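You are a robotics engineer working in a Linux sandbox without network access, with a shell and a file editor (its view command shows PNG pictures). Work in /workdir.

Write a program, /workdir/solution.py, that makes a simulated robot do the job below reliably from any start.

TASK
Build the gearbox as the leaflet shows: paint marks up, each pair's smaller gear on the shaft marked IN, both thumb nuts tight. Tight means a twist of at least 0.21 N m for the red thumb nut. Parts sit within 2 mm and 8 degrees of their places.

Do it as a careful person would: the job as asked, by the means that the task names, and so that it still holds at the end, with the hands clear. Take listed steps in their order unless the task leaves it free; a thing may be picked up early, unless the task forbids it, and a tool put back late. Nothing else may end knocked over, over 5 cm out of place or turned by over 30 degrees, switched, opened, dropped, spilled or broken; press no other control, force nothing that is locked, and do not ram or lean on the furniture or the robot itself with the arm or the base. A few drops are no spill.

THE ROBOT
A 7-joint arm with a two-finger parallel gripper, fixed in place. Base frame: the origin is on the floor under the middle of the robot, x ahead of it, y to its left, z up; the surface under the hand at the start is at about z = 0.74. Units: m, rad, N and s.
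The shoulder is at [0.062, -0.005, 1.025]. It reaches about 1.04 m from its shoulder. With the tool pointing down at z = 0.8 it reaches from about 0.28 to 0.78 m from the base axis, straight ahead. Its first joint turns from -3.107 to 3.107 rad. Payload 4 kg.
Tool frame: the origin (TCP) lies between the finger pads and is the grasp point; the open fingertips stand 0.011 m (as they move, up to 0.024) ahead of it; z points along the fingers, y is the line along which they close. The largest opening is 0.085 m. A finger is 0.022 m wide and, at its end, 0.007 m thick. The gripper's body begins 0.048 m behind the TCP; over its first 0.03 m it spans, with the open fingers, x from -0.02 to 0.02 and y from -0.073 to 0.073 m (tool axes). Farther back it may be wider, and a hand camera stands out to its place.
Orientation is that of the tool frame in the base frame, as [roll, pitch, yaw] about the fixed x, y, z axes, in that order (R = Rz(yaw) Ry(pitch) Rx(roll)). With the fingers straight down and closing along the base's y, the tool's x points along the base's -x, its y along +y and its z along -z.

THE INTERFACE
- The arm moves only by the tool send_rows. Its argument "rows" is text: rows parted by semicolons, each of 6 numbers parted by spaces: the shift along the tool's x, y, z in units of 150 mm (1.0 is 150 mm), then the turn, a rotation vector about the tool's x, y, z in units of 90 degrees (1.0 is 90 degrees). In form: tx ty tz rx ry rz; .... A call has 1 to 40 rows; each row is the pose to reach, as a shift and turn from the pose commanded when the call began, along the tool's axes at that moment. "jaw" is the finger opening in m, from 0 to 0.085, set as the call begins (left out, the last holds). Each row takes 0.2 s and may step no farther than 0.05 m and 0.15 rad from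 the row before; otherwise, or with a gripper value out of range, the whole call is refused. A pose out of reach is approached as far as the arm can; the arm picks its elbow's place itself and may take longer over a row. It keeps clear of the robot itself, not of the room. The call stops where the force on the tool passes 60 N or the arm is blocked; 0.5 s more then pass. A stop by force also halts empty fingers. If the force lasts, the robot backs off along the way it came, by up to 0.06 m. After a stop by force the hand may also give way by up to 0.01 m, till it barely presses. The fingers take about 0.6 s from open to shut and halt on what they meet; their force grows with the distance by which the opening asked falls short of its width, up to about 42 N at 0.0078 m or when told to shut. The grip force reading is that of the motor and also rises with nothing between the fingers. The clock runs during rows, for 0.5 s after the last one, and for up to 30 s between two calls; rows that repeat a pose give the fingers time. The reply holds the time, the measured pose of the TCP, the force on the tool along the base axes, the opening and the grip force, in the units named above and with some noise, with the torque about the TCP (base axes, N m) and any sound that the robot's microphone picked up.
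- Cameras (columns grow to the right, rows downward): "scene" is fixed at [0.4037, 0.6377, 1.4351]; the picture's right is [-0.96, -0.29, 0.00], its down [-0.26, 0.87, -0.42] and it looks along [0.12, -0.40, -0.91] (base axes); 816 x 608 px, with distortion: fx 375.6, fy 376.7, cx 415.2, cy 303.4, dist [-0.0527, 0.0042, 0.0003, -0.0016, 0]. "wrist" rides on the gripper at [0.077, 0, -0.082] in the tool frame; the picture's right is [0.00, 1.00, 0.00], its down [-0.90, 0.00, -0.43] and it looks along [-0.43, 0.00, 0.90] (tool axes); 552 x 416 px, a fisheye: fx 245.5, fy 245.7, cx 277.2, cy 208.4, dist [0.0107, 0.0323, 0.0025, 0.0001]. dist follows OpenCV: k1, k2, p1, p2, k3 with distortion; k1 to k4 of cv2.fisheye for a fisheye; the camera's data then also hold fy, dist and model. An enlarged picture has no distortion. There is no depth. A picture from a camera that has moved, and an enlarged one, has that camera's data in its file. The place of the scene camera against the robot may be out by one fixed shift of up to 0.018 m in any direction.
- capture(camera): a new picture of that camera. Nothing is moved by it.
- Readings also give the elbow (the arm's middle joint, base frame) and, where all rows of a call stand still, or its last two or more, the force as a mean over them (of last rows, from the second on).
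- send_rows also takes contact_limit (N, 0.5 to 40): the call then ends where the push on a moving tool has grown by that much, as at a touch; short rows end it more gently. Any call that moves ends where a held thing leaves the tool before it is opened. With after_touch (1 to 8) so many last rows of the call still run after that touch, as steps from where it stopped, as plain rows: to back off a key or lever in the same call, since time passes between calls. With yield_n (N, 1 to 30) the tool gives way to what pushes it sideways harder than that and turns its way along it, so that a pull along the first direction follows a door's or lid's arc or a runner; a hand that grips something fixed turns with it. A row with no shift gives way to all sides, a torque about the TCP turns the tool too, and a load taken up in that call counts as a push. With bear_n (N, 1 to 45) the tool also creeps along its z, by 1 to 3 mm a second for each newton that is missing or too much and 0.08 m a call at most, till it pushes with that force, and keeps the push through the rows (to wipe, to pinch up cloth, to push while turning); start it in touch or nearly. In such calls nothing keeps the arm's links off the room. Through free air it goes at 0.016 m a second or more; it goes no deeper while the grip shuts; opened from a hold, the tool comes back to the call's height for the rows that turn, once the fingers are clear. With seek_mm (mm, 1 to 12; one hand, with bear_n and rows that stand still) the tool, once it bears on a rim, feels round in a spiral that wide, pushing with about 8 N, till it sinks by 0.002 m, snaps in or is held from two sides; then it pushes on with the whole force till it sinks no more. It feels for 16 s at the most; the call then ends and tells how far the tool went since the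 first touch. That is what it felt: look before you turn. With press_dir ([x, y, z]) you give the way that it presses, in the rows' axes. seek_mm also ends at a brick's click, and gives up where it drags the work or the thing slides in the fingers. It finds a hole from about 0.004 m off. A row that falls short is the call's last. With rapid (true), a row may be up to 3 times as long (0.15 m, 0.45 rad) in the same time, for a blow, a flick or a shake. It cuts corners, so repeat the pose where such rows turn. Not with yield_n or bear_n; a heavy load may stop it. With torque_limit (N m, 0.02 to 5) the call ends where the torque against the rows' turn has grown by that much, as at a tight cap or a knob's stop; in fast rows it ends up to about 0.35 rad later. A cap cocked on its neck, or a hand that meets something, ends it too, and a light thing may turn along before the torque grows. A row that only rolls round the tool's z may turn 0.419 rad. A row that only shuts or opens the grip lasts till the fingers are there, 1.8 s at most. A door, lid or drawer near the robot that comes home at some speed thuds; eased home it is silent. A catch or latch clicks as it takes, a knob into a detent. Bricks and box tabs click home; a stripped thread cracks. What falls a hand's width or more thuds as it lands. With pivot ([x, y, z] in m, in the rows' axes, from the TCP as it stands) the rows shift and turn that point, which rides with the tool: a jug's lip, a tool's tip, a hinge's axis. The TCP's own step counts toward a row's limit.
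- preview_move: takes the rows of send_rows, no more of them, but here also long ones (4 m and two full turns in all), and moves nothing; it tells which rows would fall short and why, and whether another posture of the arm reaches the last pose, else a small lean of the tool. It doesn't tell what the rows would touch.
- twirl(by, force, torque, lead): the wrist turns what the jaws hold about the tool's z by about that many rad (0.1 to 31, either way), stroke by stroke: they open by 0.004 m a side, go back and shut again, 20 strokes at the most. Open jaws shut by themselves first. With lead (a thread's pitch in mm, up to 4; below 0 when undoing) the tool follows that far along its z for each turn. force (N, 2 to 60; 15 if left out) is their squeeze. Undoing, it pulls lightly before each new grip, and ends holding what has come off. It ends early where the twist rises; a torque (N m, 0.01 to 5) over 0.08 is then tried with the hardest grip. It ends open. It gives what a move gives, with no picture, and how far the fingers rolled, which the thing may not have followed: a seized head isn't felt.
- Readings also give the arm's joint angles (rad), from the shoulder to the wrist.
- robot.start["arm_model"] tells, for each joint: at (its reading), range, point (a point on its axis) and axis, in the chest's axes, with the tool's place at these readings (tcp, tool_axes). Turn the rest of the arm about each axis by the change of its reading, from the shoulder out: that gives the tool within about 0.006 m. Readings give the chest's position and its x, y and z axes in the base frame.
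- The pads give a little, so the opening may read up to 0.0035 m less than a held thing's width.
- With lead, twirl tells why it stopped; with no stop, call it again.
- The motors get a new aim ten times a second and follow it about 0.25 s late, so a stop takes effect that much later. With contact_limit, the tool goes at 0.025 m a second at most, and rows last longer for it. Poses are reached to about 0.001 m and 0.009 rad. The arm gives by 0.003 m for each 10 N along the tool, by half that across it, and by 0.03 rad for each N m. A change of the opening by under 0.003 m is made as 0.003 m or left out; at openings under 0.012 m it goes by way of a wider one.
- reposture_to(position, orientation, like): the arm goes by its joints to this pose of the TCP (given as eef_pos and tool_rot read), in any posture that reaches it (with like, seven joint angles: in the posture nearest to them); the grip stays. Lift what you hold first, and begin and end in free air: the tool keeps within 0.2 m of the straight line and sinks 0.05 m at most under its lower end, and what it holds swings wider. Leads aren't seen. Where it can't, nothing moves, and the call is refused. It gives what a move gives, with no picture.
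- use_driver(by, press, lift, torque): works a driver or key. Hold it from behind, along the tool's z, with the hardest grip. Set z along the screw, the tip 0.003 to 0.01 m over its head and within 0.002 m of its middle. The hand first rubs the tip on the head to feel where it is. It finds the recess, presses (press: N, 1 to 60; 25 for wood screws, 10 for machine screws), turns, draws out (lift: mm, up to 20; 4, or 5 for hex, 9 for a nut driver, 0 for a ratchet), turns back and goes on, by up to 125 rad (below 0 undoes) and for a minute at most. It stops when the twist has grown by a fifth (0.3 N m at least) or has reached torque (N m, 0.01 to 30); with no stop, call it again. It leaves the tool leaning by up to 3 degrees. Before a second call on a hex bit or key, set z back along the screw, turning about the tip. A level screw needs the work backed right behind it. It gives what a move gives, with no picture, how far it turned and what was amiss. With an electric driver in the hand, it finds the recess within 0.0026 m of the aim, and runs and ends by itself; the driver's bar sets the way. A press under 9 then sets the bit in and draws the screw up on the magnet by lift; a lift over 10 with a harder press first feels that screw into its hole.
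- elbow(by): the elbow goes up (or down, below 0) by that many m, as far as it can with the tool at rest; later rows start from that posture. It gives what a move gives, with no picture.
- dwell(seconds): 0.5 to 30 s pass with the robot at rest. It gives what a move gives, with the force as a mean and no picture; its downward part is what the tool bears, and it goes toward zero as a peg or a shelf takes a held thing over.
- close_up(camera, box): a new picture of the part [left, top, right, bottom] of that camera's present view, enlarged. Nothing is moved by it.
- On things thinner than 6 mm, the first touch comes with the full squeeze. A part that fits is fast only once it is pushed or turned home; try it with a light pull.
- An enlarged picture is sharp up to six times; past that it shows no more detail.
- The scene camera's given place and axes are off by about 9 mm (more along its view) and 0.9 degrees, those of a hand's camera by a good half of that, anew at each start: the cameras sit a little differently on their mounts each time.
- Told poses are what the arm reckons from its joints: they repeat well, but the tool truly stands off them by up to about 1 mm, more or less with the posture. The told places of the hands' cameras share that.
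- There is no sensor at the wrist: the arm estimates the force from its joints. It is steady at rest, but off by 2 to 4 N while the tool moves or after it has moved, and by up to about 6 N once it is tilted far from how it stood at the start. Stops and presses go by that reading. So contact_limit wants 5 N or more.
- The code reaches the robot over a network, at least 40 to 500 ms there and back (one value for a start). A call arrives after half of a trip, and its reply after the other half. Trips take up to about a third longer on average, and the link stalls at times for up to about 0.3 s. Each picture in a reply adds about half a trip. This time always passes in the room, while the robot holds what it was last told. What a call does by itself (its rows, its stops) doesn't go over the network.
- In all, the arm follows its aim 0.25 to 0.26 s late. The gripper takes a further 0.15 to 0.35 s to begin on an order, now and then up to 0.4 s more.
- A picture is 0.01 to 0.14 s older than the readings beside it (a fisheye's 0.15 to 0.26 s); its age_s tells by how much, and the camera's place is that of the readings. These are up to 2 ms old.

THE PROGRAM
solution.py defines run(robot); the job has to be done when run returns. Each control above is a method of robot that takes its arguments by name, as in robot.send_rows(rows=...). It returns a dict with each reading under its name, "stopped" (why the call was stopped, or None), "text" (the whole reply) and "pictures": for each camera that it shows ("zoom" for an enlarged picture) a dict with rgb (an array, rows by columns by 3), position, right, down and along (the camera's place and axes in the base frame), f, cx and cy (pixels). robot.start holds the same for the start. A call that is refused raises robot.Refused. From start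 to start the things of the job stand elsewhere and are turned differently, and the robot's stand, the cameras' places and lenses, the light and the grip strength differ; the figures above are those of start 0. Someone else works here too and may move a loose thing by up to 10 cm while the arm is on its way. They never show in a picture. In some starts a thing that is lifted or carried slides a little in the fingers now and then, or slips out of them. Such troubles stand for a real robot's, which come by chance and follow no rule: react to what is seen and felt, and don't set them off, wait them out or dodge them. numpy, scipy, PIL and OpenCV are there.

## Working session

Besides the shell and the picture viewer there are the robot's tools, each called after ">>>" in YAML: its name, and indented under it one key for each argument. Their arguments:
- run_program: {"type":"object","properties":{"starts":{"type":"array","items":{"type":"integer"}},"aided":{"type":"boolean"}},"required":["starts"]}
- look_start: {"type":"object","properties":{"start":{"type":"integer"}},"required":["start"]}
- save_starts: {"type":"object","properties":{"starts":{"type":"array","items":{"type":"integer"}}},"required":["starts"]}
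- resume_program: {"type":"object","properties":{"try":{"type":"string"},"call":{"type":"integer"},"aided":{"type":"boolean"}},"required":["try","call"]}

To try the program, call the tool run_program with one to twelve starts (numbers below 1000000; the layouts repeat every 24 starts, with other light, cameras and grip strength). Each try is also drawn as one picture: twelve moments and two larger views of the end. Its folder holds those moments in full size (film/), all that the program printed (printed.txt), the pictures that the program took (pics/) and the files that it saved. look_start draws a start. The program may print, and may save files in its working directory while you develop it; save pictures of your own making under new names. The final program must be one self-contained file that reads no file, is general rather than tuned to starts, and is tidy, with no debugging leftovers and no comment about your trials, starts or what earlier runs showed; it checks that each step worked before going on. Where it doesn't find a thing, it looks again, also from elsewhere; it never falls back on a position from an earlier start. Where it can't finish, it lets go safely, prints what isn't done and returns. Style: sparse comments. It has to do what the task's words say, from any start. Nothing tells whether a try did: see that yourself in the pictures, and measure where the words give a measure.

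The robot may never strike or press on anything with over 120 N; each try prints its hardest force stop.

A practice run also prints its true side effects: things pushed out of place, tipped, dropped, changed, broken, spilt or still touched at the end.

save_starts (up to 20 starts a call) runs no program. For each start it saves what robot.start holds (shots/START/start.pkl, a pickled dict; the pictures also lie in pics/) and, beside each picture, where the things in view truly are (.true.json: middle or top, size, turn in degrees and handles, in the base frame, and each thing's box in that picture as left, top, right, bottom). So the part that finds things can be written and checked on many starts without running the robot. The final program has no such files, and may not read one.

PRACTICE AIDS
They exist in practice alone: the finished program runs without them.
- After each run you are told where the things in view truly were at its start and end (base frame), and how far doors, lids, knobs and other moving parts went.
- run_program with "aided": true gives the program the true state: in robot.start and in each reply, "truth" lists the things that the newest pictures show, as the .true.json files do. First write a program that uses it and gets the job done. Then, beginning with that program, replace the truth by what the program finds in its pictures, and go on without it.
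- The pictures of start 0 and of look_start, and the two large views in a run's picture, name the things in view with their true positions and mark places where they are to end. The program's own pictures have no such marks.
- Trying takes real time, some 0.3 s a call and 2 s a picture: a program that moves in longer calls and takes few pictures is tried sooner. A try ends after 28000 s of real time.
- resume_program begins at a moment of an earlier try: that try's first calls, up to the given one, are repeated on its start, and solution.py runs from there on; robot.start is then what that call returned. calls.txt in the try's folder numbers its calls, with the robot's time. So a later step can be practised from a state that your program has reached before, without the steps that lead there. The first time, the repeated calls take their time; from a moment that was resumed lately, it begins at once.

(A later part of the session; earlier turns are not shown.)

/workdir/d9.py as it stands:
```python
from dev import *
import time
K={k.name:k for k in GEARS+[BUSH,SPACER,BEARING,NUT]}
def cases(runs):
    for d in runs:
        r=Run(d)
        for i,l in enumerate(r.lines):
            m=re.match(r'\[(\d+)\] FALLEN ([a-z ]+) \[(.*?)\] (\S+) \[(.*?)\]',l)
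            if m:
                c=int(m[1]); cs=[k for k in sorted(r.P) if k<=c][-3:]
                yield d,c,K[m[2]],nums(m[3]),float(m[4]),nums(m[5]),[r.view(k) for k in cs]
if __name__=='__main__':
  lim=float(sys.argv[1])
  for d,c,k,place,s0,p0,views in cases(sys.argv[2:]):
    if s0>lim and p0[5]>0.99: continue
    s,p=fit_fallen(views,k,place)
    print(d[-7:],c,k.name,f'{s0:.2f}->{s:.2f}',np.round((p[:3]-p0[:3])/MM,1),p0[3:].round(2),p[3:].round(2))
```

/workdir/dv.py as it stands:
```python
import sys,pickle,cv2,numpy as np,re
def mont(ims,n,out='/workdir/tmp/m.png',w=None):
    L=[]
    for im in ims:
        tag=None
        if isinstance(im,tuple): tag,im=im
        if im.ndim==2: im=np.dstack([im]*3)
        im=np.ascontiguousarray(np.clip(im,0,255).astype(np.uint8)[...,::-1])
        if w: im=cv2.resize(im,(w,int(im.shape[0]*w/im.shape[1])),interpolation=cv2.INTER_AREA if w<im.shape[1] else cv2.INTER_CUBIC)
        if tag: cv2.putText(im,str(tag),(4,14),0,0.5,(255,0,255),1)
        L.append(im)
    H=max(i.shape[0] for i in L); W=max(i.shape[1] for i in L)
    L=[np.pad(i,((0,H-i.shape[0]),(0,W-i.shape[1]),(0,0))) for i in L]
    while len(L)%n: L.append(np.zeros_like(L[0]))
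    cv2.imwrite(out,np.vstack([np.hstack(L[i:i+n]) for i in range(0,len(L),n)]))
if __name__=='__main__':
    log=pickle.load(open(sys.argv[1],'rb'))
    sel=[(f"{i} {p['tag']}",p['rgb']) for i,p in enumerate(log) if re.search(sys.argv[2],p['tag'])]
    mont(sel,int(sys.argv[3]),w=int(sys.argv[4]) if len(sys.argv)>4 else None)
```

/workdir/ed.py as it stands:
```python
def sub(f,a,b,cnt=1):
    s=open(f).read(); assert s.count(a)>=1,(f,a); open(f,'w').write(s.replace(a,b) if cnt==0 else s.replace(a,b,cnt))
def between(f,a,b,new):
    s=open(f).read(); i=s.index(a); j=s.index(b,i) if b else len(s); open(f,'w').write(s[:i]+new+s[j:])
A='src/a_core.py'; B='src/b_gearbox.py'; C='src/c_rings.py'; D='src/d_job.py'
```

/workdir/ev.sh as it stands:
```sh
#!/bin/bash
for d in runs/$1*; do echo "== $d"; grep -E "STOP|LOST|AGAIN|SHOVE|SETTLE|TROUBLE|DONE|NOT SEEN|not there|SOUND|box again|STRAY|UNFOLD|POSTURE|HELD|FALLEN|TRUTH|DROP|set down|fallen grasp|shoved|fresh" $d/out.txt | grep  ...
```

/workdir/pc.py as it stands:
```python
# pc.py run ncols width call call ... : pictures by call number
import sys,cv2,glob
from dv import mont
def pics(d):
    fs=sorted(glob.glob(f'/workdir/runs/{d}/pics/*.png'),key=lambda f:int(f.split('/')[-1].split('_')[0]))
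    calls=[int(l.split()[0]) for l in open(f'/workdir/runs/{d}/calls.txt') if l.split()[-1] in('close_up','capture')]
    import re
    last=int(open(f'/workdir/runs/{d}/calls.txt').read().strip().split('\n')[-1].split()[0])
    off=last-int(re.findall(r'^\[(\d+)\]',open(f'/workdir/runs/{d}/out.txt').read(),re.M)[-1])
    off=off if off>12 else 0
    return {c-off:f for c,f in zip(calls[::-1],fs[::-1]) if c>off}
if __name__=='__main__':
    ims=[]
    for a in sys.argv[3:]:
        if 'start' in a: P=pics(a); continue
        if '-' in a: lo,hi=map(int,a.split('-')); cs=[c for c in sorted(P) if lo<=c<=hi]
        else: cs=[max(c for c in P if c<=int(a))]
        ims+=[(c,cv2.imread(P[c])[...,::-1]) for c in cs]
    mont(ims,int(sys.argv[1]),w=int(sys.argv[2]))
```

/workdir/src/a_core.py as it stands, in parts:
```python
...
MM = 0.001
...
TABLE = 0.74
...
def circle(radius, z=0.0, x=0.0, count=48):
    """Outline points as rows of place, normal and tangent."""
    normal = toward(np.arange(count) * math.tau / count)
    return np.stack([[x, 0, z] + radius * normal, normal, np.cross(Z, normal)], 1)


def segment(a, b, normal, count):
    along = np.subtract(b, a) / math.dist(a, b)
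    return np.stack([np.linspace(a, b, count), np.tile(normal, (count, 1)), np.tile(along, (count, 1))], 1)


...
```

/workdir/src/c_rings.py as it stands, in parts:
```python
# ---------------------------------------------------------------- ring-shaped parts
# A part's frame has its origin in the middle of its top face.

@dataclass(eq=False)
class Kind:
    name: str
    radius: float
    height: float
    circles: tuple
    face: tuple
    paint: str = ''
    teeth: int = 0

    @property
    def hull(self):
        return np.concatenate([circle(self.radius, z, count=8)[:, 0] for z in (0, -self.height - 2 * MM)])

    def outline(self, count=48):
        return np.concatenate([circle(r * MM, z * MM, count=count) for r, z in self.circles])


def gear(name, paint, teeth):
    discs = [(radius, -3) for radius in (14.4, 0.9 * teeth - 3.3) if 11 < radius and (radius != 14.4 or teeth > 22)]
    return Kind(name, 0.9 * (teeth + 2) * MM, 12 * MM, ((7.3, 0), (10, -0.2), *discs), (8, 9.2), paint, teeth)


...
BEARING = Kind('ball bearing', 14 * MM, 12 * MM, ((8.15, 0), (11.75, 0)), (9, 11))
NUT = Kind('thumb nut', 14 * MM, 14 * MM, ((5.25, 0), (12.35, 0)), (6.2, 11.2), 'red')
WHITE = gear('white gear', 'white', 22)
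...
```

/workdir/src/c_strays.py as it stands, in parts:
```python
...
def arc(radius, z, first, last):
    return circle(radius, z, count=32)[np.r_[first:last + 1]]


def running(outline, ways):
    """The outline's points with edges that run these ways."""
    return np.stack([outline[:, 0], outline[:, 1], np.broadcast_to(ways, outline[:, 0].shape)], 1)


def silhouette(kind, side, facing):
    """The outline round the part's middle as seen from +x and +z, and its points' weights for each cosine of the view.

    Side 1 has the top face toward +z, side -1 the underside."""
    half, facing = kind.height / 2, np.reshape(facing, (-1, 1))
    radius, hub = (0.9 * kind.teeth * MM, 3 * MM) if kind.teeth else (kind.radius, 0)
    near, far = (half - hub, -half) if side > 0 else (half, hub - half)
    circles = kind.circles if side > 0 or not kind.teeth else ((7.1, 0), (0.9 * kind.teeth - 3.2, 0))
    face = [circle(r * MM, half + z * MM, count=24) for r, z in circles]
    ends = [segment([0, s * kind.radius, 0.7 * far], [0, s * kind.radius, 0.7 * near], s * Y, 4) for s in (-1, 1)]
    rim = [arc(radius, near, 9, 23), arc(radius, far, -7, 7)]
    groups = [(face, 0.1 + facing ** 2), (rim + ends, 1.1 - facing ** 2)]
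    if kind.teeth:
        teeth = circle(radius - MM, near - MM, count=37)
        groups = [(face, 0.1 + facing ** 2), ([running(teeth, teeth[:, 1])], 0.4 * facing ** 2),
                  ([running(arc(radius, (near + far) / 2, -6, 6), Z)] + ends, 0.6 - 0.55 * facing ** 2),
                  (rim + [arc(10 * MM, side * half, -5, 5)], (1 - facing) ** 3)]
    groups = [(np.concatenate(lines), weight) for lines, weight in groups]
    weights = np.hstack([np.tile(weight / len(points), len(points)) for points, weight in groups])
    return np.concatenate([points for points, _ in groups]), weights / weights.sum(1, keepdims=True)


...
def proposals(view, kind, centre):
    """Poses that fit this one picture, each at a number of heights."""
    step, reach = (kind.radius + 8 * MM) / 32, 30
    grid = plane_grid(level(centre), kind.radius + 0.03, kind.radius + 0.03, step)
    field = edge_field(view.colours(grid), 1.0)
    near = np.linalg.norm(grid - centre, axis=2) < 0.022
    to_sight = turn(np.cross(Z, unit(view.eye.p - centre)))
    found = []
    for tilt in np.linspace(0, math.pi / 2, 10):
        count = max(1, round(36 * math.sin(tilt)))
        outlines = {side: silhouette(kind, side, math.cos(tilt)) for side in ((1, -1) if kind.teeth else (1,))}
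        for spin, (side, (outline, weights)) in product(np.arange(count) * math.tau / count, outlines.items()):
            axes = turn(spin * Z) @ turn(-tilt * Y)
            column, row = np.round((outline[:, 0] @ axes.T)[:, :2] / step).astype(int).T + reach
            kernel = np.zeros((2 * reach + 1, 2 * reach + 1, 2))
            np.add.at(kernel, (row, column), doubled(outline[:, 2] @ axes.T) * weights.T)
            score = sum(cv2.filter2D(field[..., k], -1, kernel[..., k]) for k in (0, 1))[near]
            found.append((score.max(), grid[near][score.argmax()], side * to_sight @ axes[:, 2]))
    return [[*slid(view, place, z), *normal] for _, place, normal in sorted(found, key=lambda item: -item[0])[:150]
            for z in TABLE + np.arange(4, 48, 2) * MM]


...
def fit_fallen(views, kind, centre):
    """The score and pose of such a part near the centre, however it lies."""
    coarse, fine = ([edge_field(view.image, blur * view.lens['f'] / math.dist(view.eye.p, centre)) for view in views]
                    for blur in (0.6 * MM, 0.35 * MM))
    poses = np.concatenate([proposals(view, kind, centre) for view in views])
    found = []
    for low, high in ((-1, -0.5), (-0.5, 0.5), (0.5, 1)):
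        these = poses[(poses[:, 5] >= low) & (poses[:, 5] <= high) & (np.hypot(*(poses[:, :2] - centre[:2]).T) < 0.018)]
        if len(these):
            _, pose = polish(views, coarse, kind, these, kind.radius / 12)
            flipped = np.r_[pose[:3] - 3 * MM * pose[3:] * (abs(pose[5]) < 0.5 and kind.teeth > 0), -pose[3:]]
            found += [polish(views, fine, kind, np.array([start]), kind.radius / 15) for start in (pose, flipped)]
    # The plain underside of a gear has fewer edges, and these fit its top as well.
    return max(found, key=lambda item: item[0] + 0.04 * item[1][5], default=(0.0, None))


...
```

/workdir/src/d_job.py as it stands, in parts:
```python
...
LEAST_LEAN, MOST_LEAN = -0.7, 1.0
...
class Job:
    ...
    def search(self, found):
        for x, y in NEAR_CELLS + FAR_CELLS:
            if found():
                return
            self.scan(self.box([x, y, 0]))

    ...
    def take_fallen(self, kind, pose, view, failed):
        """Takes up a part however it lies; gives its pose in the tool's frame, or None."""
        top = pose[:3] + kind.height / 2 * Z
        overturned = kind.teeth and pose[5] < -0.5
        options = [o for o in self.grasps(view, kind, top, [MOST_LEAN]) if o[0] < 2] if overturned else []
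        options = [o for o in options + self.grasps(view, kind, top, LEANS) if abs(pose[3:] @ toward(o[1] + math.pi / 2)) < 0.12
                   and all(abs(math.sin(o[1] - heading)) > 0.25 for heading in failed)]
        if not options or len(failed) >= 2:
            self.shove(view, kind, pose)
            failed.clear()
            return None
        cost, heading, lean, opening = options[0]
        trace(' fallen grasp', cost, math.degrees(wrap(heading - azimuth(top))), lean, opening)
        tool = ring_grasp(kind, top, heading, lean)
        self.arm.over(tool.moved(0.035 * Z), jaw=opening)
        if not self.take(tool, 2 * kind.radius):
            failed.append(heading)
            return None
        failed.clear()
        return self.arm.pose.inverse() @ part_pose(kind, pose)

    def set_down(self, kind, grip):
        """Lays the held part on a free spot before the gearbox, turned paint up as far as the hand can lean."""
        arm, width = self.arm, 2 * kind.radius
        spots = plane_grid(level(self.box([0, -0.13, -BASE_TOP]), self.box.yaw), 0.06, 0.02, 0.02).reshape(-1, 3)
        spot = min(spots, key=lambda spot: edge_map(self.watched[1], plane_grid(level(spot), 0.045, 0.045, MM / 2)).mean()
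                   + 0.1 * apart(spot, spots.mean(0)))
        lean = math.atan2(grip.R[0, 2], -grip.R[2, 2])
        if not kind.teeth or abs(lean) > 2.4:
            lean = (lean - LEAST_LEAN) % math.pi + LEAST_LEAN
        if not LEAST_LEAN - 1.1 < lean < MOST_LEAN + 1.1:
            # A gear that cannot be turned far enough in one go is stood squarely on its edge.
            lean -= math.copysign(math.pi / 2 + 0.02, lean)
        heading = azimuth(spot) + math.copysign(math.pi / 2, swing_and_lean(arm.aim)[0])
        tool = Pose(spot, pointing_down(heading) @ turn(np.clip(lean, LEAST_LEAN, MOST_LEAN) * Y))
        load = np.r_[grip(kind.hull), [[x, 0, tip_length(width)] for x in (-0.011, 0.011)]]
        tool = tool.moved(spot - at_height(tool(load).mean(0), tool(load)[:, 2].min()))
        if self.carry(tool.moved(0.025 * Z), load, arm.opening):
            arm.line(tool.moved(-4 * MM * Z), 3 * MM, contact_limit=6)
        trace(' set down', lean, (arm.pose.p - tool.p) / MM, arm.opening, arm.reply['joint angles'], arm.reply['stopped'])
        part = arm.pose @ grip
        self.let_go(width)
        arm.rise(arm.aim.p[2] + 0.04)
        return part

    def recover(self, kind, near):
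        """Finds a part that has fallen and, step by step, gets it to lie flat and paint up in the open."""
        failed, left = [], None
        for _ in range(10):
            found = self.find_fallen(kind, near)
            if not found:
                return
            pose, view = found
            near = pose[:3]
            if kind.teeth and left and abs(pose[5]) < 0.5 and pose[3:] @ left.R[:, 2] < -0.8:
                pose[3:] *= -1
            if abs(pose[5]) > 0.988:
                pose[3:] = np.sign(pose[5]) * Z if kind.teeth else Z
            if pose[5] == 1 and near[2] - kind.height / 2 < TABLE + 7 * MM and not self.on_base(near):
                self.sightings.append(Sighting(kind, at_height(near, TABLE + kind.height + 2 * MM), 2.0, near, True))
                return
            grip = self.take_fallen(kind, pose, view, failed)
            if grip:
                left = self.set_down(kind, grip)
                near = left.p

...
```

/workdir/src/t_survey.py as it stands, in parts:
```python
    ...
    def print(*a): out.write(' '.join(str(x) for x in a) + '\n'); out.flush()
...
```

```bash
cd /workdir && tail -16 runs/031_start14/out.txt | cut -c1-170; echo; ./ev.sh 031_start7 | grep -vE "fresh [0-9]|POSTURE" | cut -c1-150 | tail -70; grep -E "twirl|seat thumb" runs/031_start7/out.txt | cut -c1-200
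```

```text
[43] seen black spacer [0.6697 0.0484 0.754 ] 0.7765 True
[43] seen thumb nut [ 0.7591 -0.0964  0.756 ] 0.9787 True
[43] plate [0.8531 0.1078 0.764 ] 0.8696
[45]  watch [-0.3853  0.0775  0.    ] -0.0001851 0.8313
[47] grasp bronze bush [0.631  0.0322 0.751 ] 0.09959 -25 0 0.029
[49]  fit [0.6314 0.032  0.7534] [ 0.0025  0.0257 -0.    ] 0.8438
[51]  down [-0.3024 -0.6614 -0.4914] None [1.2 0.4 0.3]
[52]  shut 0.0184 18.2 [1.3 0.3 1.1]
[52]  route [55, 55, 76, 96, 96, 96, 133, 169, 169, 169, 162]
[53]  entered [0.6075 0.5483 0.1086] [-0.1  1.7  0.2]
[54]  lowered [  0.1   0.7 -53.3] [ 0.5075  0.5483 -0.1458]  [2.9 2.4 2.1]
[57]  seat bronze bush [0.0482 0.5636 0.5   ] 0.7946 [137.5 106.4  47. ]
[59]  watch [-0.1161 -0.2696  0.    ] -0.0003244 0.8253
[87] UNFOLD [0.981, 0.37, -1.117, 1.653, 0.419, 1.147, -0.389]
[89] TROUBLE it found no way there; nothing moved
[89] END

[248] UNFOLD [0.173, 0.106, -1.061, 2.424, 0.833, 0.492, -1.435]
[255] FALLEN small green gear [0.3927 0.1803 0.758 ] 0.57 [ 0.3955  0.1823  0.7469 -0.0084  0.011   0.9999] [   2.2 -130.7   -6.4]
[256] TRUTH [([0.395, 0.182, 0.746], 0)]
[292] DROP tumble
[294] LOST small blue gear [0.4239 0.1635 0.8019] [  36.2 -129.3   48.5] 0.0296
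[297]  fresh [0.4017 0.1373]
[301] UNFOLD [1.738, -0.281, 1.662, 2.435, 0.244, 0.326, 0.302]
[306] FALLEN small blue gear [0.4042 0.2068 0.758 ] 0.6083 [ 0.408   0.2098  0.7463 -0.015  -0.0022  0.9999] [  -3.7 -101.    -7. ]
[307] TRUTH [([0.407, 0.209, 0.746], 0)]
[315] STOP send_rows stopped in row 19: the held thing left the tool
[316] LOST small blue gear [0.4535 0.3009 0.9027] [-19.9  -0.5 149.3] 0.0291
[325]  fresh [0.3656]
[331] FALLEN small blue gear [0.4837 0.4089 0.758 ] 0.5949 [0.4861 0.4135 0.7466 0.0372 0.0236 0.999 ] [-59.  110.   -6.8]
[332] TRUTH [([0.485, 0.413, 0.746], 0)]
[396] DROP at 9 14
[399] LOST black spacer [0.4527 0.2621 0.9105] [  2.1 -32.4 157.1] 0.0096
[408]  fresh [0.2822]
[414] FALLEN black spacer [0.3782 0.2534 0.758 ] 0.752 [ 0.375   0.2506  0.7492 -0.6741  0.7386  0.0107] [-54.3 -87.1  -4.2]
[415] TRUTH [([0.375, 0.25, 0.749], 90), ([0.706, -0.004, 0.75], 0)]
[415] SHOVE black spacer [ 0.375   0.2506  0.7492 -0.6741  0.7386  0.0107] [-0.0156  0.0156  0.    ] 0.3
[418]  shoved [-15.4  16.   -5.7] [ 0.7 -1.1 -0.2] None
[421]  fresh [0.2989]
[425] UNFOLD [1.901, -0.211, 1.728, 2.436, -0.024, 0.321, 0.586]
[430] FALLEN black spacer [0.3677 0.2589 0.758 ] 0.8203 [0.3666 0.2573 0.7472 0.0068 0.0344 0.9994] [-65.  -86.6  -6.2]
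[431] TRUTH []
[453] DROP at 10 15
[456] LOST black spacer [0.4837 0.2351 0.9087] [ 43.  -36.3 155.3] 0.0096
[465]  fresh [0.3752]
[471] FALLEN black spacer [0.4897 0.1699 0.758 ] 0.8489 [0.4913 0.1683 0.7471 0.0147 0.0083 0.9999] [ 88.2 -86.1  -6.3]
[472] TRUTH [([0.453, 0.301, 0.839], 180), ([0.491, 0.168, 0.746], 180)]
[510] DROP tumble
[512] LOST ball bearing [0.41   0.2197 0.8068] [ -7.8 -91.8  53.4] 0.0185
[515]  fresh [0.2856]
[521] FALLEN ball bearing [0.3917 0.2529 0.758 ] 0.8009 [ 0.3921  0.254   0.7462 -0.041   0.0158  0.999 ] [-42.4 -74.4  -7.2]
[522] TRUTH []
[551] DROP tumble
[553] LOST ball bearing [0.3522 0.2166 0.799 ] [ -53.  -128.    45.6] 0.0185
[556]  fresh [0.4156 0.2439 0.2216 0.0873]
[558] UNFOLD [-0.34, -0.295, -1.429, 2.464, -0.323, 0.358, -0.183]
[565] FALLEN ball bearing [0.3412 0.2243 0.758 ] 0.5702 [ 0.3416  0.2259  0.7542  0.5427 -0.8399  0.0081] [ -67.  -126.6    0.8]
[566] TRUTH []
[566]  fallen grasp 0.4486 85 0 0.037
[572]  set down 1.582 [-0.2  0.8 -1.9] 0.0273 [-0.506, 1.201, -0.607, 1.721, -0.283, 0.955, 2.386] None
[576]  fresh [0.4432 0.2411 0.2378 0.0868]
[578] UNFOLD [-0.712, -0.243, -1.618, 2.424, -0.201, 0.339, -0.276]
[585] FALLEN ball bearing [0.3927 0.1823 0.758 ] 0.7913 [ 0.3957  0.1832  0.7461 -0.1086  0.0059  0.9941] [   1.8 -129.8   -7.3]
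[586] TRUTH []
[613] DROP tumble
[615] LOST thumb nut [0.4237 0.2005 0.8047] [ 14.5 -99.4  51.3] 0.0179
[618]  fresh [0.3943]
[624] FALLEN thumb nut [0.4102 0.2329 0.758 ] 0.8607 [0.41   0.2308 0.7475 0.0039 0.0237 0.9997] [-14.3 -82.8  -5.8]
[625] TRUTH []
[671] DROP tumble
[673] LOST thumb nut [0.4014 0.2059 0.8076] [  -6.8 -108.    54.2] 0.0177
[676]  fresh [0.3185]
[680] UNFOLD [1.834, -0.215, 1.702, 2.442, -0.01, 0.323, 0.581]
[685] FALLEN thumb nut [0.3737 0.2444 0.758 ] 0.4905 [ 0.3733  0.2419  0.7528  0.6712 -0.7408  0.0267] [-50.6 -95.2  -0.6]
[686] TRUTH []
[686]  fallen grasp 2.51 90 0.57 0.037
[692]  set down 0.5757 [-0.3 -0.  -2.6] 0.0255 [-0.375, 0.925, -0.675, 1.934, -0.014, 0.637, 1.953] stopped in row 10: the force on the tool changed b
[696]  fresh [0.4219 0.2443 0.2331 0.0861]
[698] UNFOLD [-0.756, -0.199, -1.7, 2.424, -0.023, 0.323, -0.468]
[705] FALLEN thumb nut [0.3942 0.1828 0.758 ] 0.4992 [ 0.3949  0.1822  0.7536 -0.4687  0.8829 -0.0268] [   1.8 -131.     0.2]
[706] TRUTH []
[706]  fallen grasp 0.4063 -85 0 0.037
[712]  set down 1.539 [ 0.1286 -0.2836 -1.3103] 0.026 [1.684, 1.299, 0.908, 1.759, -0.054, 0.925, -2.049] None
[716]  fresh [0.5195 0.2493 0.2406 0.0877]
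[722] FALLEN thumb nut [0.3892 0.1868 0.758 ] 0.7596 [0.3919 0.1887 0.7434 0.0381 0.0543 0.9978] [  -4.4 -127.5  -10. ]
[723] TRUTH []
[801] TROUBLE a thumb nut is not tight
[637]  seat thumb nut [ 0.3 -0.3  8. ] 0.5728 [72.9 10.2  8. ]
[640]  twirl 0 14.84 [-0.4 -0.2 -2.6] -1.953
[643]  seat thumb nut [0.3 0.3 6. ] 0.6463 [78.8 12.6  9.6]
[646]  twirl 0 14.84 [-0.1 -0.1 -3.1] -1.929
[649]  seat thumb nut [-0.  -0.6  2. ] 0.6587 [73.7 10.4  8.2]
[652] STOP twirl the twist at the wrist rose to the torque asked for
[652]  twirl 1 8.116 [-0.3115  0.0737 -1.189 ] -0.965
[655]  seat thumb nut [-0.0482 -0.5636  1.    ] 0.6054 [78.1 11.9  9.1]
[658] STOP twirl the twist at the wrist rose to the torque asked for
[658]  twirl 2 0.017 [-0.2115 -0.4263  0.411 ] -0.241
[661]  seat thumb nut [ 0.6 -0.   2. ] 0.601 [73.  10.2  8. ]
[735]  seat thumb nut [ 0.6 -0.  -1.5] 0.5565 [91.8 12.8  9.7]
[738]  twirl 0 14.84 [-1.4101 -0.449   0.011 ] -1.963
[741]  seat thumb nut [ 0.5636 -0.0482 -1.    ] 0.4988 [102.4  14.8  12. ]
[744]  twirl 0 14.84 [-0.4101  0.851  -0.289 ] -1.965
[747]  seat thumb nut [-0.3 -0.3 -2. ] 0.4761 [95.7 13.5 10.2]
[749]  seat thumb nut [-0. -0. -2.] 0.5778 [85.3  8.9  6.9]
[752]  twirl 0 14.84 [-2.   0.2 -0.4] -1.957
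[755]  seat thumb nut [-0.3  0.3  1.5] 0.4797 [99.3 15.  11.7]
[757]  seat thumb nut [ 0.  -0.6 -2. ] 0.5924 [90.   9.3  6.9]
[760]  twirl 0 14.84 [1.0899 0.351  0.011 ] -1.943
[763]  seat thumb nut [ 0.6 -0.  -2.5] 0.4795 [96.3 13.5 11.1]
[765]  seat thumb nut [ 0.3  0.3 -2.5] 0.5874 [90.   9.8  7.7]
[768]  twirl 0 14.84 [ 0.0899 -0.149  -0.789 ] -1.949
[771]  seat thumb nut [-0.3 -0.3 -3. ] 0.5122 [96.4 13.4 10.4]
[774]  twirl 0 14.84 [ 0.3899  0.051  -1.389 ] -1.951
[777]  seat thumb nut [ 0.6 -0.  -2.5] 0.4931 [101.3  14.1  11.3]
[780]  twirl 0 14.84 [-0.0101 -0.649   0.011 ] -1.953
[783]  seat thumb nut [-0.0482 -0.5636 -0.    ] 0.4972 [88.  12.   9.7]
[786]  twirl 0 14.84 [-0.0101 -0.549  -0.789 ] -1.95
[789]  seat thumb nut [ 0.5636 -0.0482  0.5   ] 0.4958 [104.6  15.9  12.7]
[792]  twirl 0 14.84 [-0.5101  0.051  -0.789 ] -1.968
[795]  seat thumb nut [ 0.3 -0.3 -2. ] 0.4877 [92.6 12.3 10.2]
[798]  twirl 0 14.84 [ 0.6899 -0.849   1.211 ] -1.958
[801]  seat thumb nut [-0.  -0.6 -3.5] 0.53 [95.5 12.9 10. ]
```

```bash
cd /workdir && python3 pc.py 4 380 031_start7 620-624 679-685 700-705 718-722 735 801
```

```text
(no output)
```

View /workdir/tmp/m.png

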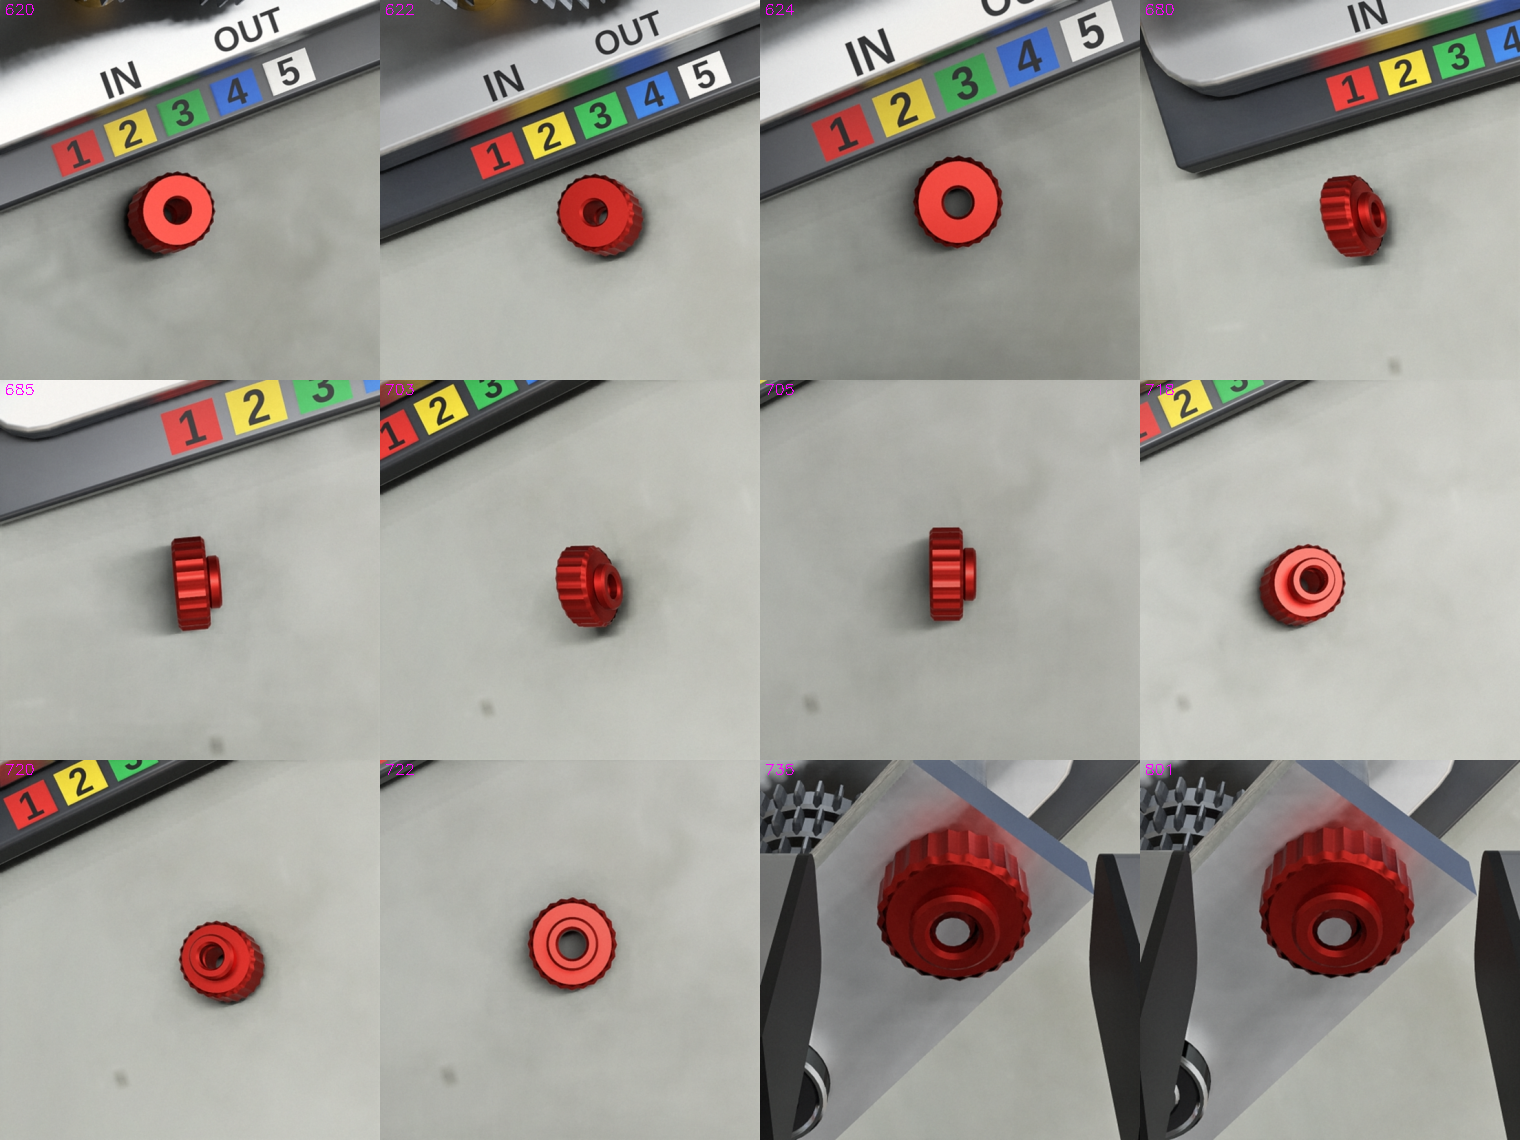

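```bash
cd /workdir && cat > p.py <<'EOF'
from ed import *
S='src/c_strays.py'
sub(C,"""    teeth: int = 0
""","""    teeth: int = 0
    under: tuple = ()
    boss: tuple = (0, 0)
""")
sub(C,"""    return Kind(name, 0.9 * (teeth + 2) * MM, 12 * MM, ((7.3, 0), (10, -0.2), *discs), (8, 9.2), paint, teeth)
""","""    return Kind(name, 0.9 * (teeth + 2) * MM, 12 * MM, ((7.3, 0), (10, -0.2), *discs), (8, 9.2), paint, teeth,
                under=((7.1, 0), (0.9 * teeth - 3.2, 0)), boss=(10 * MM, 3 * MM))
""")
sub(C,"(6.2, 11.2), 'red')","(6.2, 11.2), 'red',\n           under=((5.25, 0), (7.6, -0.3), (12.35, -4)), boss=(8 * MM, -4 * MM))")
sub(C,"""# A part's frame has its origin in the middle of its top face.
""","""# A part's frame has its origin in the middle of its top face. Circles are edges as radius and height in mm, on the top
# or on the underside; face is the band that shows the paint; a boss has a radius and a height, below 0 if underneath.
""")
between(S,"    half, facing = kind.height / 2","    groups = [(np.concatenate(lines)","""    half, facing = kind.height / 2, np.reshape(facing, (-1, 1))
    radius, step = 0.9 * kind.teeth * MM or kind.radius, side * kind.boss[1]
    near, far = half - max(step, 0), -half - min(step, 0)
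    face = [circle(r * MM, half + z * MM, count=24) for r, z in (kind.under if side < 0 and kind.under else kind.circles)]
    ends = [segment([0, s * kind.radius, 0.7 * far], [0, s * kind.radius, 0.7 * near], s * Y, 4) for s in (-1, 1)]
    rim = [arc(radius, near, 9, 23), arc(radius, far, -7, 7)]
    groups = [(face, 0.1 + facing ** 2)]
    if kind.under:
        groups += [([running(arc(radius, (near + far) / 2, -6, 6), Z)] + ends, 0.6 - 0.55 * facing ** 2),
                   (rim + [arc(kind.boss[0], math.copysign(half, step), -5, 5)], (1 - facing) ** 3)]
    if kind.teeth:
        teeth = circle(radius - MM, near - MM, count=37)
        groups.append(([running(teeth, teeth[:, 1])], 0.4 * facing ** 2))
    else:
        groups.append((rim + ends, 1.1 - facing ** 2))
""")
sub(S,"((1, -1) if kind.teeth else (1,))","((1, -1) if kind.under else (1,))")
sub(S,"flipped = np.r_[pose[:3] - 3 * MM * pose[3:] * (abs(pose[5]) < 0.5 and kind.teeth > 0), -pose[3:]]","flipped = np.r_[pose[:3] - kind.boss[1] * pose[3:], -pose[3:]]")
sub(S,"# The plain underside of a gear has fewer edges, and these fit its top as well.","# The plain side has fewer edges, and these fit the side with the boss as well.")
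sub(S,"item[0] + 0.04 * item[1][5]","item[0] + 0.04 * item[1][5] * np.sign(kind.boss[1])")
sub(D,"overturned = kind.teeth and pose[5] < -0.5","overturned = kind.under and pose[5] < -0.5")
sub(D,"if not kind.teeth or abs(lean) > 2.4:\n            lean = (lean - LEAST_LEAN) % math.pi + LEAST_LEAN","if not kind.under or abs(lean) > 2.4:\n            lean = (lean - LEAST_LEAN) % math.pi + LEAST_LEAN")
sub(D,"if kind.teeth and left and abs","if kind.under and left and abs")
sub(D,"np.sign(pose[5]) * Z if kind.teeth else Z","np.sign(pose[5]) * Z if kind.under else Z")
sub(D,"# A gear that cannot be turned","# A part that cannot be turned")
EOF
python3 p.py; cat > t1.py <<'EOF'
from d9 import *
for d,c,k,place,s0,p0,views in cases(sys.argv[2:]):
    if not re.search(sys.argv[1],k.name+' '+str(c)): continue
    s,p=fit_fallen(views,k,place)
    print(d[-7:],c,k.name,f'{s0:.2f}->{s:.2f}',np.round((p[:3]-p0[:3])/MM,1),round((p[2]-TABLE)/MM,1),p0[3:].round(2),p[3:].round(2))
EOF
python3 t1.py 'nut|bearing' 031_start7;  python3 t1.py '226|176|196|395' 029_start4 029_start6 028_start13; grep -E "pressed|seat ball" runs/031_start7/out.txt
```

```text
_start7 521 ball bearing 0.80->0.79 [-0.1  0.3 -0.2] 6.0 [-0.04  0.02  1.  ] [-0.04 -0.01  1.  ]
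_start7 565 ball bearing 0.57->0.58 [ 0.2 -0.1 -0.2] 14.0 [ 0.54 -0.84  0.01] [ 0.55 -0.84  0.01]
_start7 585 ball bearing 0.79->0.79 [-0.5 -0.3  0.2] 6.3 [-0.11  0.01  0.99] [-0.03  0.03  1.  ]
_start7 624 thumb nut 0.86->0.82 [-0.1 -0.2 -0.1] 7.4 [0.   0.02 1.  ] [0.02 0.04 1.  ]
_start7 685 thumb nut 0.49->0.66 [-0.2  0.   0.1] 12.9 [ 0.67 -0.74  0.03] [-0.65  0.76 -0.02]
_start7 705 thumb nut 0.50->0.66 [-0.   0.4 -0.8] 12.8 [-0.47  0.88 -0.03] [-0.48  0.88 -0.02]
_start7 722 thumb nut 0.76->0.78 [0.4 0.1 3.9] 7.3 [0.04 0.05 1.  ] [-0.03 -0.   -1.  ]
_start4 226 small yellow gear 0.36->0.43 [-27.9   6.8   6.1] 13.8 [-0.69 -0.71  0.09] [ 0.49  0.44 -0.75]
_start6 176 large red gear 0.61->0.59 [-0.3  0.2 -0.1] 10.0 [ 0.19  0.1  -0.98] [ 0.23  0.14 -0.96]
_start6 196 large red gear 0.40->0.46 [ 0.3 -0.5  1.4] 30.4 [-0.52  0.85 -0.  ] [-0.52  0.85  0.02]
start13 395 small yellow gear 0.38->0.47 [-0.1  0.3 -0.7] 19.2 [ 0.45 -0.89  0.03] [ 0.45 -0.89  0.01]
[534]  seat ball bearing [ 0. -0.  4.] 0.8941 [23.5 23.2 24.2]
[536]  pressed -0.569 [ 0.3 -1.2  0.9] 0.0177 stopped in row 18: the force on the tool changed b
[539]  seat ball bearing [ 0.3059  0.2577 -0.5   ] 0.8889 [23.3 24.2 24.1]
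[598]  seat ball bearing [-0.3 -0.3 -1.5] 0.9255 [23.7 23.5 23.9]
[600]  pressed -0.769 [-3.6 -3.2 19.1] 0.0187 
[603]  seat ball bearing [ 0.3059  0.2577 -0.5   ] 0.8818 [26.2 26.2 26.9]
```

```bash
cd /workdir && grep -E "pressed|seat ball" runs/0{1[3-9],2[0-9]}*/out.txt | sed 's/runs.//; s/out.txt://' | cut -c1-120; sed -n '/^\[58[6-9]\]/,/^\[603\]/p' runs/031_start7/out.txt | cut -c1-150; python3 pc.py 4 380 031_start7 517-521 534 539 561-565 581-585 598 603
```

```text
013_start0/[40]  seat ball bearing 6.25 0.5181
013_start0/[54]  seat ball bearing 5.5 0.3968
014_start0/[23]  seat ball bearing 1 0.4622
014_start0/[44]  seat ball bearing 0.25 0.3528
017_start5/[269]  pressed -1.141 [-4.4 -3.5 15.9] 0.0185 None
017_start5/[272]  seat ball bearing [-0.3059 -0.2577 -1.    ] 0.9258
017_start5/[286]  pressed -1.041 [-2.8 -3.5 11.9] 0.0185 None
017_start5/[289]  seat ball bearing [-0.6  0.  -2. ] 0.902
018_start25/[299]  pressed 0.3332 [-0.8 -1.3  0.7] 0.0177 stop
018_start25/[302]  seat ball bearing [0.3059 0.2577 0.    ] 0.8888
018_start25/[326]  pressed -0.06676 [-2.9 -3.8 18.8] 0.0187 None
018_start25/[329]  seat ball bearing [0.0482 0.5636 0.    ] 0.8875
018_start28/[384]  pressed 0.01415 [-2.7  0.1 15.1] 0.0192 None
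018_start28/[387]  seat ball bearing [0.3059 0.2577 0.5   ] 0.929
018_start28/[411]  pressed -0.1859 [-4.5 -1.5 15.7] 0.0188 None
018_start28/[414]  seat ball bearing [ 0.3059  0.2577 -0.    ] 0.904
022_start8/[241]  seat ball bearing [ 0.3059  0.2577 -0.5   ] 0.9034 [23.  23.1 25.9]
022_start8/[243]  pressed -1.026 [-3.9 -3.3 17.1] 0.0185 None
022_start8/[246]  seat ball bearing [-0.  -0.6 -1.5] 0.8853 [21.7 21.8 24.6]
022_start8/[258]  seat ball bearing [-0.  -0.6  3. ] 0.8824 [21.6 21.9 24.2]
022_start8/[260]  pressed -0.7262 [-0.3  0.   3.7] 0.0132 stop
022_start8/[263]  seat ball bearing [-0.  -0.6 -1.5] 0.8987 [18.  18.  20.9]
022_start9/[246]  seat ball bearing [-0.3059 -0.2577 -0.5   ] 0.9236 [22.5 21.  21. ]
022_start9/[248]  pressed 0.09167 [-3.1 -0.7 15.3] 0.0185 None
022_start9/[251]  seat ball bearing [ 0. -0.  0.] 0.9115 [22.7 21.1 20.8]
022_start9/[263]  seat ball bearing [-0.   0.   5.5] 0.9086 [22.6 21.1 21. ]
022_start9/[265]  pressed -0.1083 [-4.6 -2.5 17.4] 0.0187 None
022_start9/[268]  seat ball bearing [0.0482 0.5636 1.    ] 0.9194 [19.1 18.3 17.8]
025_start11/[335]  seat ball bearing [ 0.3059  0.2577 -0.5   ] 0.9184 [18.2 17.8 18.8]
025_start11/[337]  pressed -0.9673 [-2.9 -1.5 16.9] 0.0183 
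025_start11/[340]  seat ball bearing [0.3059 0.2577 0.    ] 0.8721 [17.8 16.8 17.7]
025_start11/[358]  seat ball bearing [-0. -0.  4.] 0.8985 [22.4 21.6 22.3]
025_start11/[360]  pressed -1.367 [-5.3 -2.1 17.3] 0.0187 
025_start11/[363]  seat ball bearing [0.3059 0.2577 0.    ] 0.8189 [18.6 18.5 18.6]
[586] TRUTH []
[588] grasp ball bearing [0.3947 0.1832 0.754 ] 0.3429 -65 0 0.037
[590]  fit [0.3951 0.1834 0.7524] [0.0052 0.0047 0.    ] 0.7292
[592]  down [-0.1107 -0.0796 -0.1342] None [-0.6 -0.3  0.6]
[593]  shut 0.0273 39.4 [-0.3 -0.4  0.4]
[593]  route [61, 96, 132, 168, 168, 168, 162]
[594]  entered [ 0.069   0.0388 -0.1547] [-1.1 -0.3  0.3]
[595]  lowered [ 0.2  0.  -1.8] [ 0.169  -0.0612 -0.2547]  [-1.5 -0.7 -0.5]
[598]  seat ball bearing [-0.3 -0.3 -1.5] 0.9255 [23.7 23.5 23.9]
[600]  pressed -0.769 [-3.6 -3.2 19.1] 0.0187 
[603]  seat ball bearing [ 0.3059  0.2577 -0.5   ] 0.8818 [26.2 26.2 26.9]
```

View /workdir/tmp/m.png

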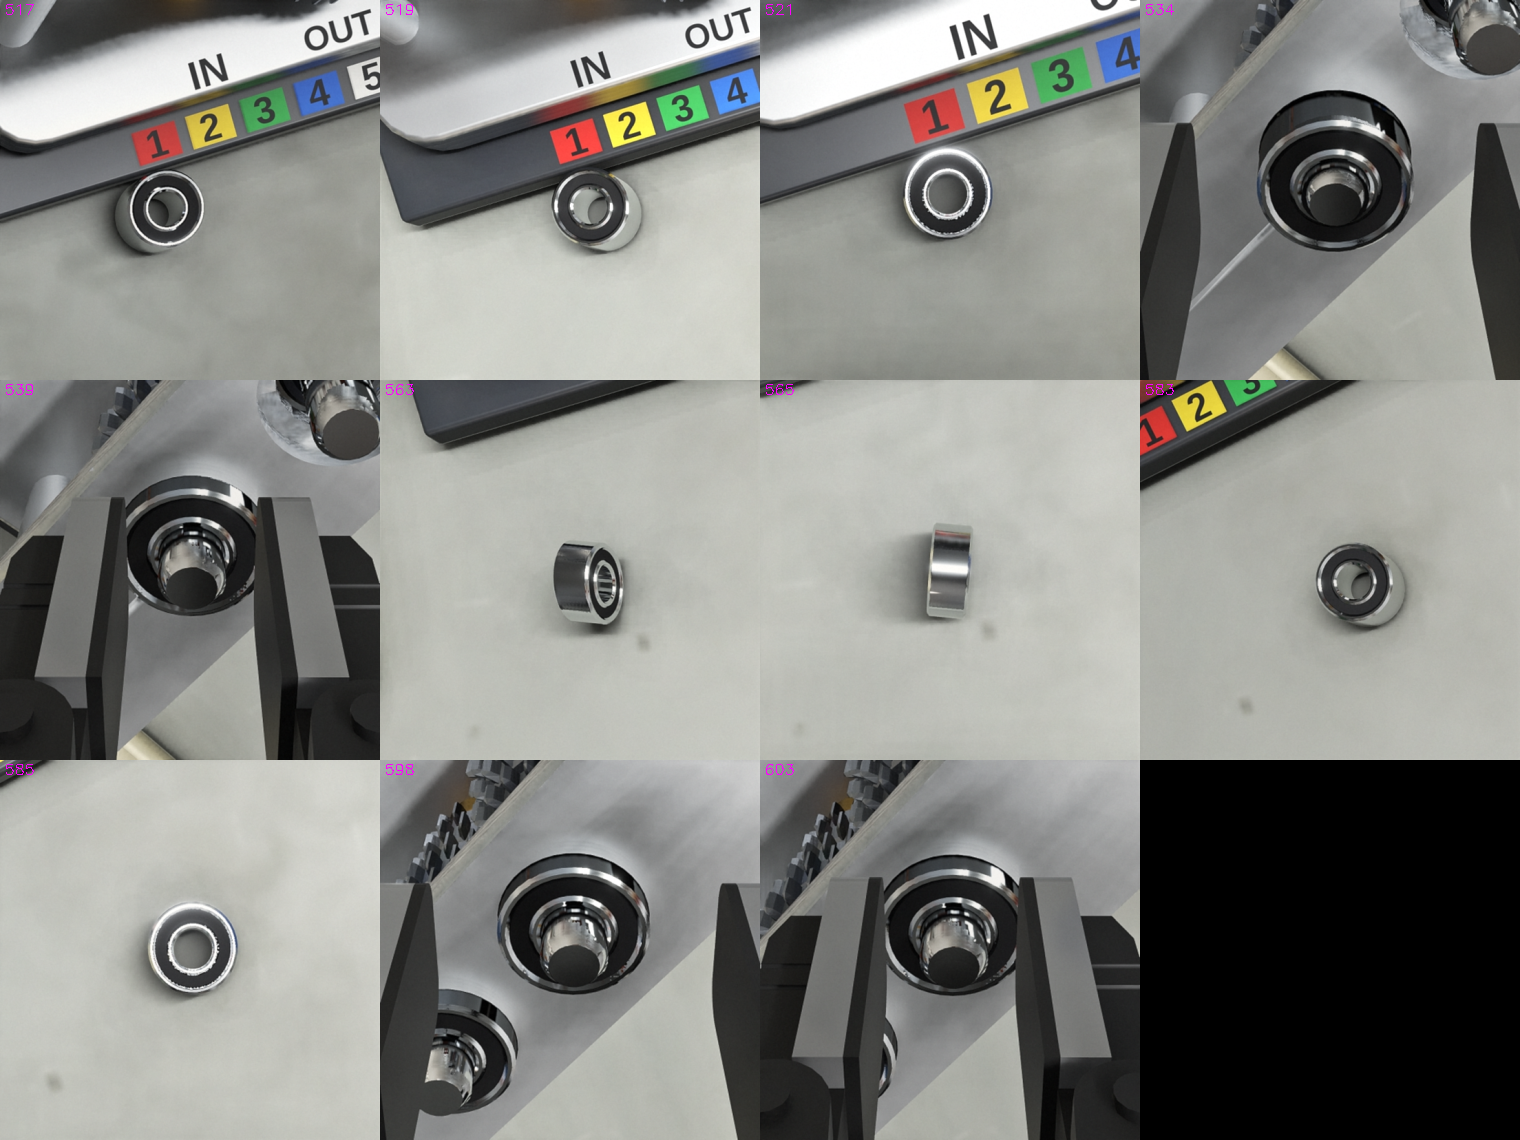

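```bash
cd /workdir && grep -E "seen|mount" runs/031_start14/out.txt | cut -c1-110; sed -n 84,92p runs/031_start14/calls.txt; python3 pc.py 4 380 031_start14 33-43 60-75
```

```text
[17] mount [-0.0026 -0.      0.0068 -0.0066 -0.006  -0.0011] [0.5756 0.2626 0.7521] -41.01 0.005414 0.5134 5
[43] seen white gear [0.188 0.524 0.754] 0.8272 False
[43] seen large red gear [0.4493 0.5953 0.754 ] 0.838 True
[43] seen small yellow gear [0.3583 0.42   0.754 ] 0.9209 True
[43] seen large yellow gear [0.4083 0.3665 0.754 ] 0.8794 True
[43] seen large blue gear [0.4028 0.4885 0.754 ] 0.8973 True
[43] seen small green gear [0.3583 0.3025 0.754 ] 0.7839 True
[43] seen small blue gear [0.2638 0.281  0.754 ] 0.7919 True
[43] seen large green gear [0.2818 0.46   0.754 ] 0.7848 True
[43] seen small red gear [0.1998 0.34   0.754 ] 0.8387 True
[43] seen white gear [0.4423 0.429  0.754 ] 0.8221 True
[43] seen black spacer [ 0.6737 -0.0084  0.754 ] 0.7615 False
[43] seen ball bearing [0.8565 0.1287 0.754 ] 0.6267 False
[43] seen ball bearing [0.8498 0.0865 0.754 ] 0.6708 False
[43] seen ball bearing [ 0.8141 -0.0784  0.754 ] 0.9683 False
[43] seen thumb nut [ 0.9061 -0.0679  0.756 ] 0.9566 True
[43] seen ball bearing [ 0.7152 -0.0526  0.754 ] 0.9459 True
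[43] seen bronze bush [0.63   0.0332 0.751 ] 0.96 True
[43] seen black spacer [0.6697 0.0484 0.754 ] 0.7765 True
[43] seen thumb nut [ 0.7591 -0.0964  0.756 ] 0.9787 True
84 157.0 s send_rows
85 157.3 s close_up
86 163.9 s send_rows
87 164.2 s close_up
88 165.9 s send_rows
89 167.2 s send_rows
```

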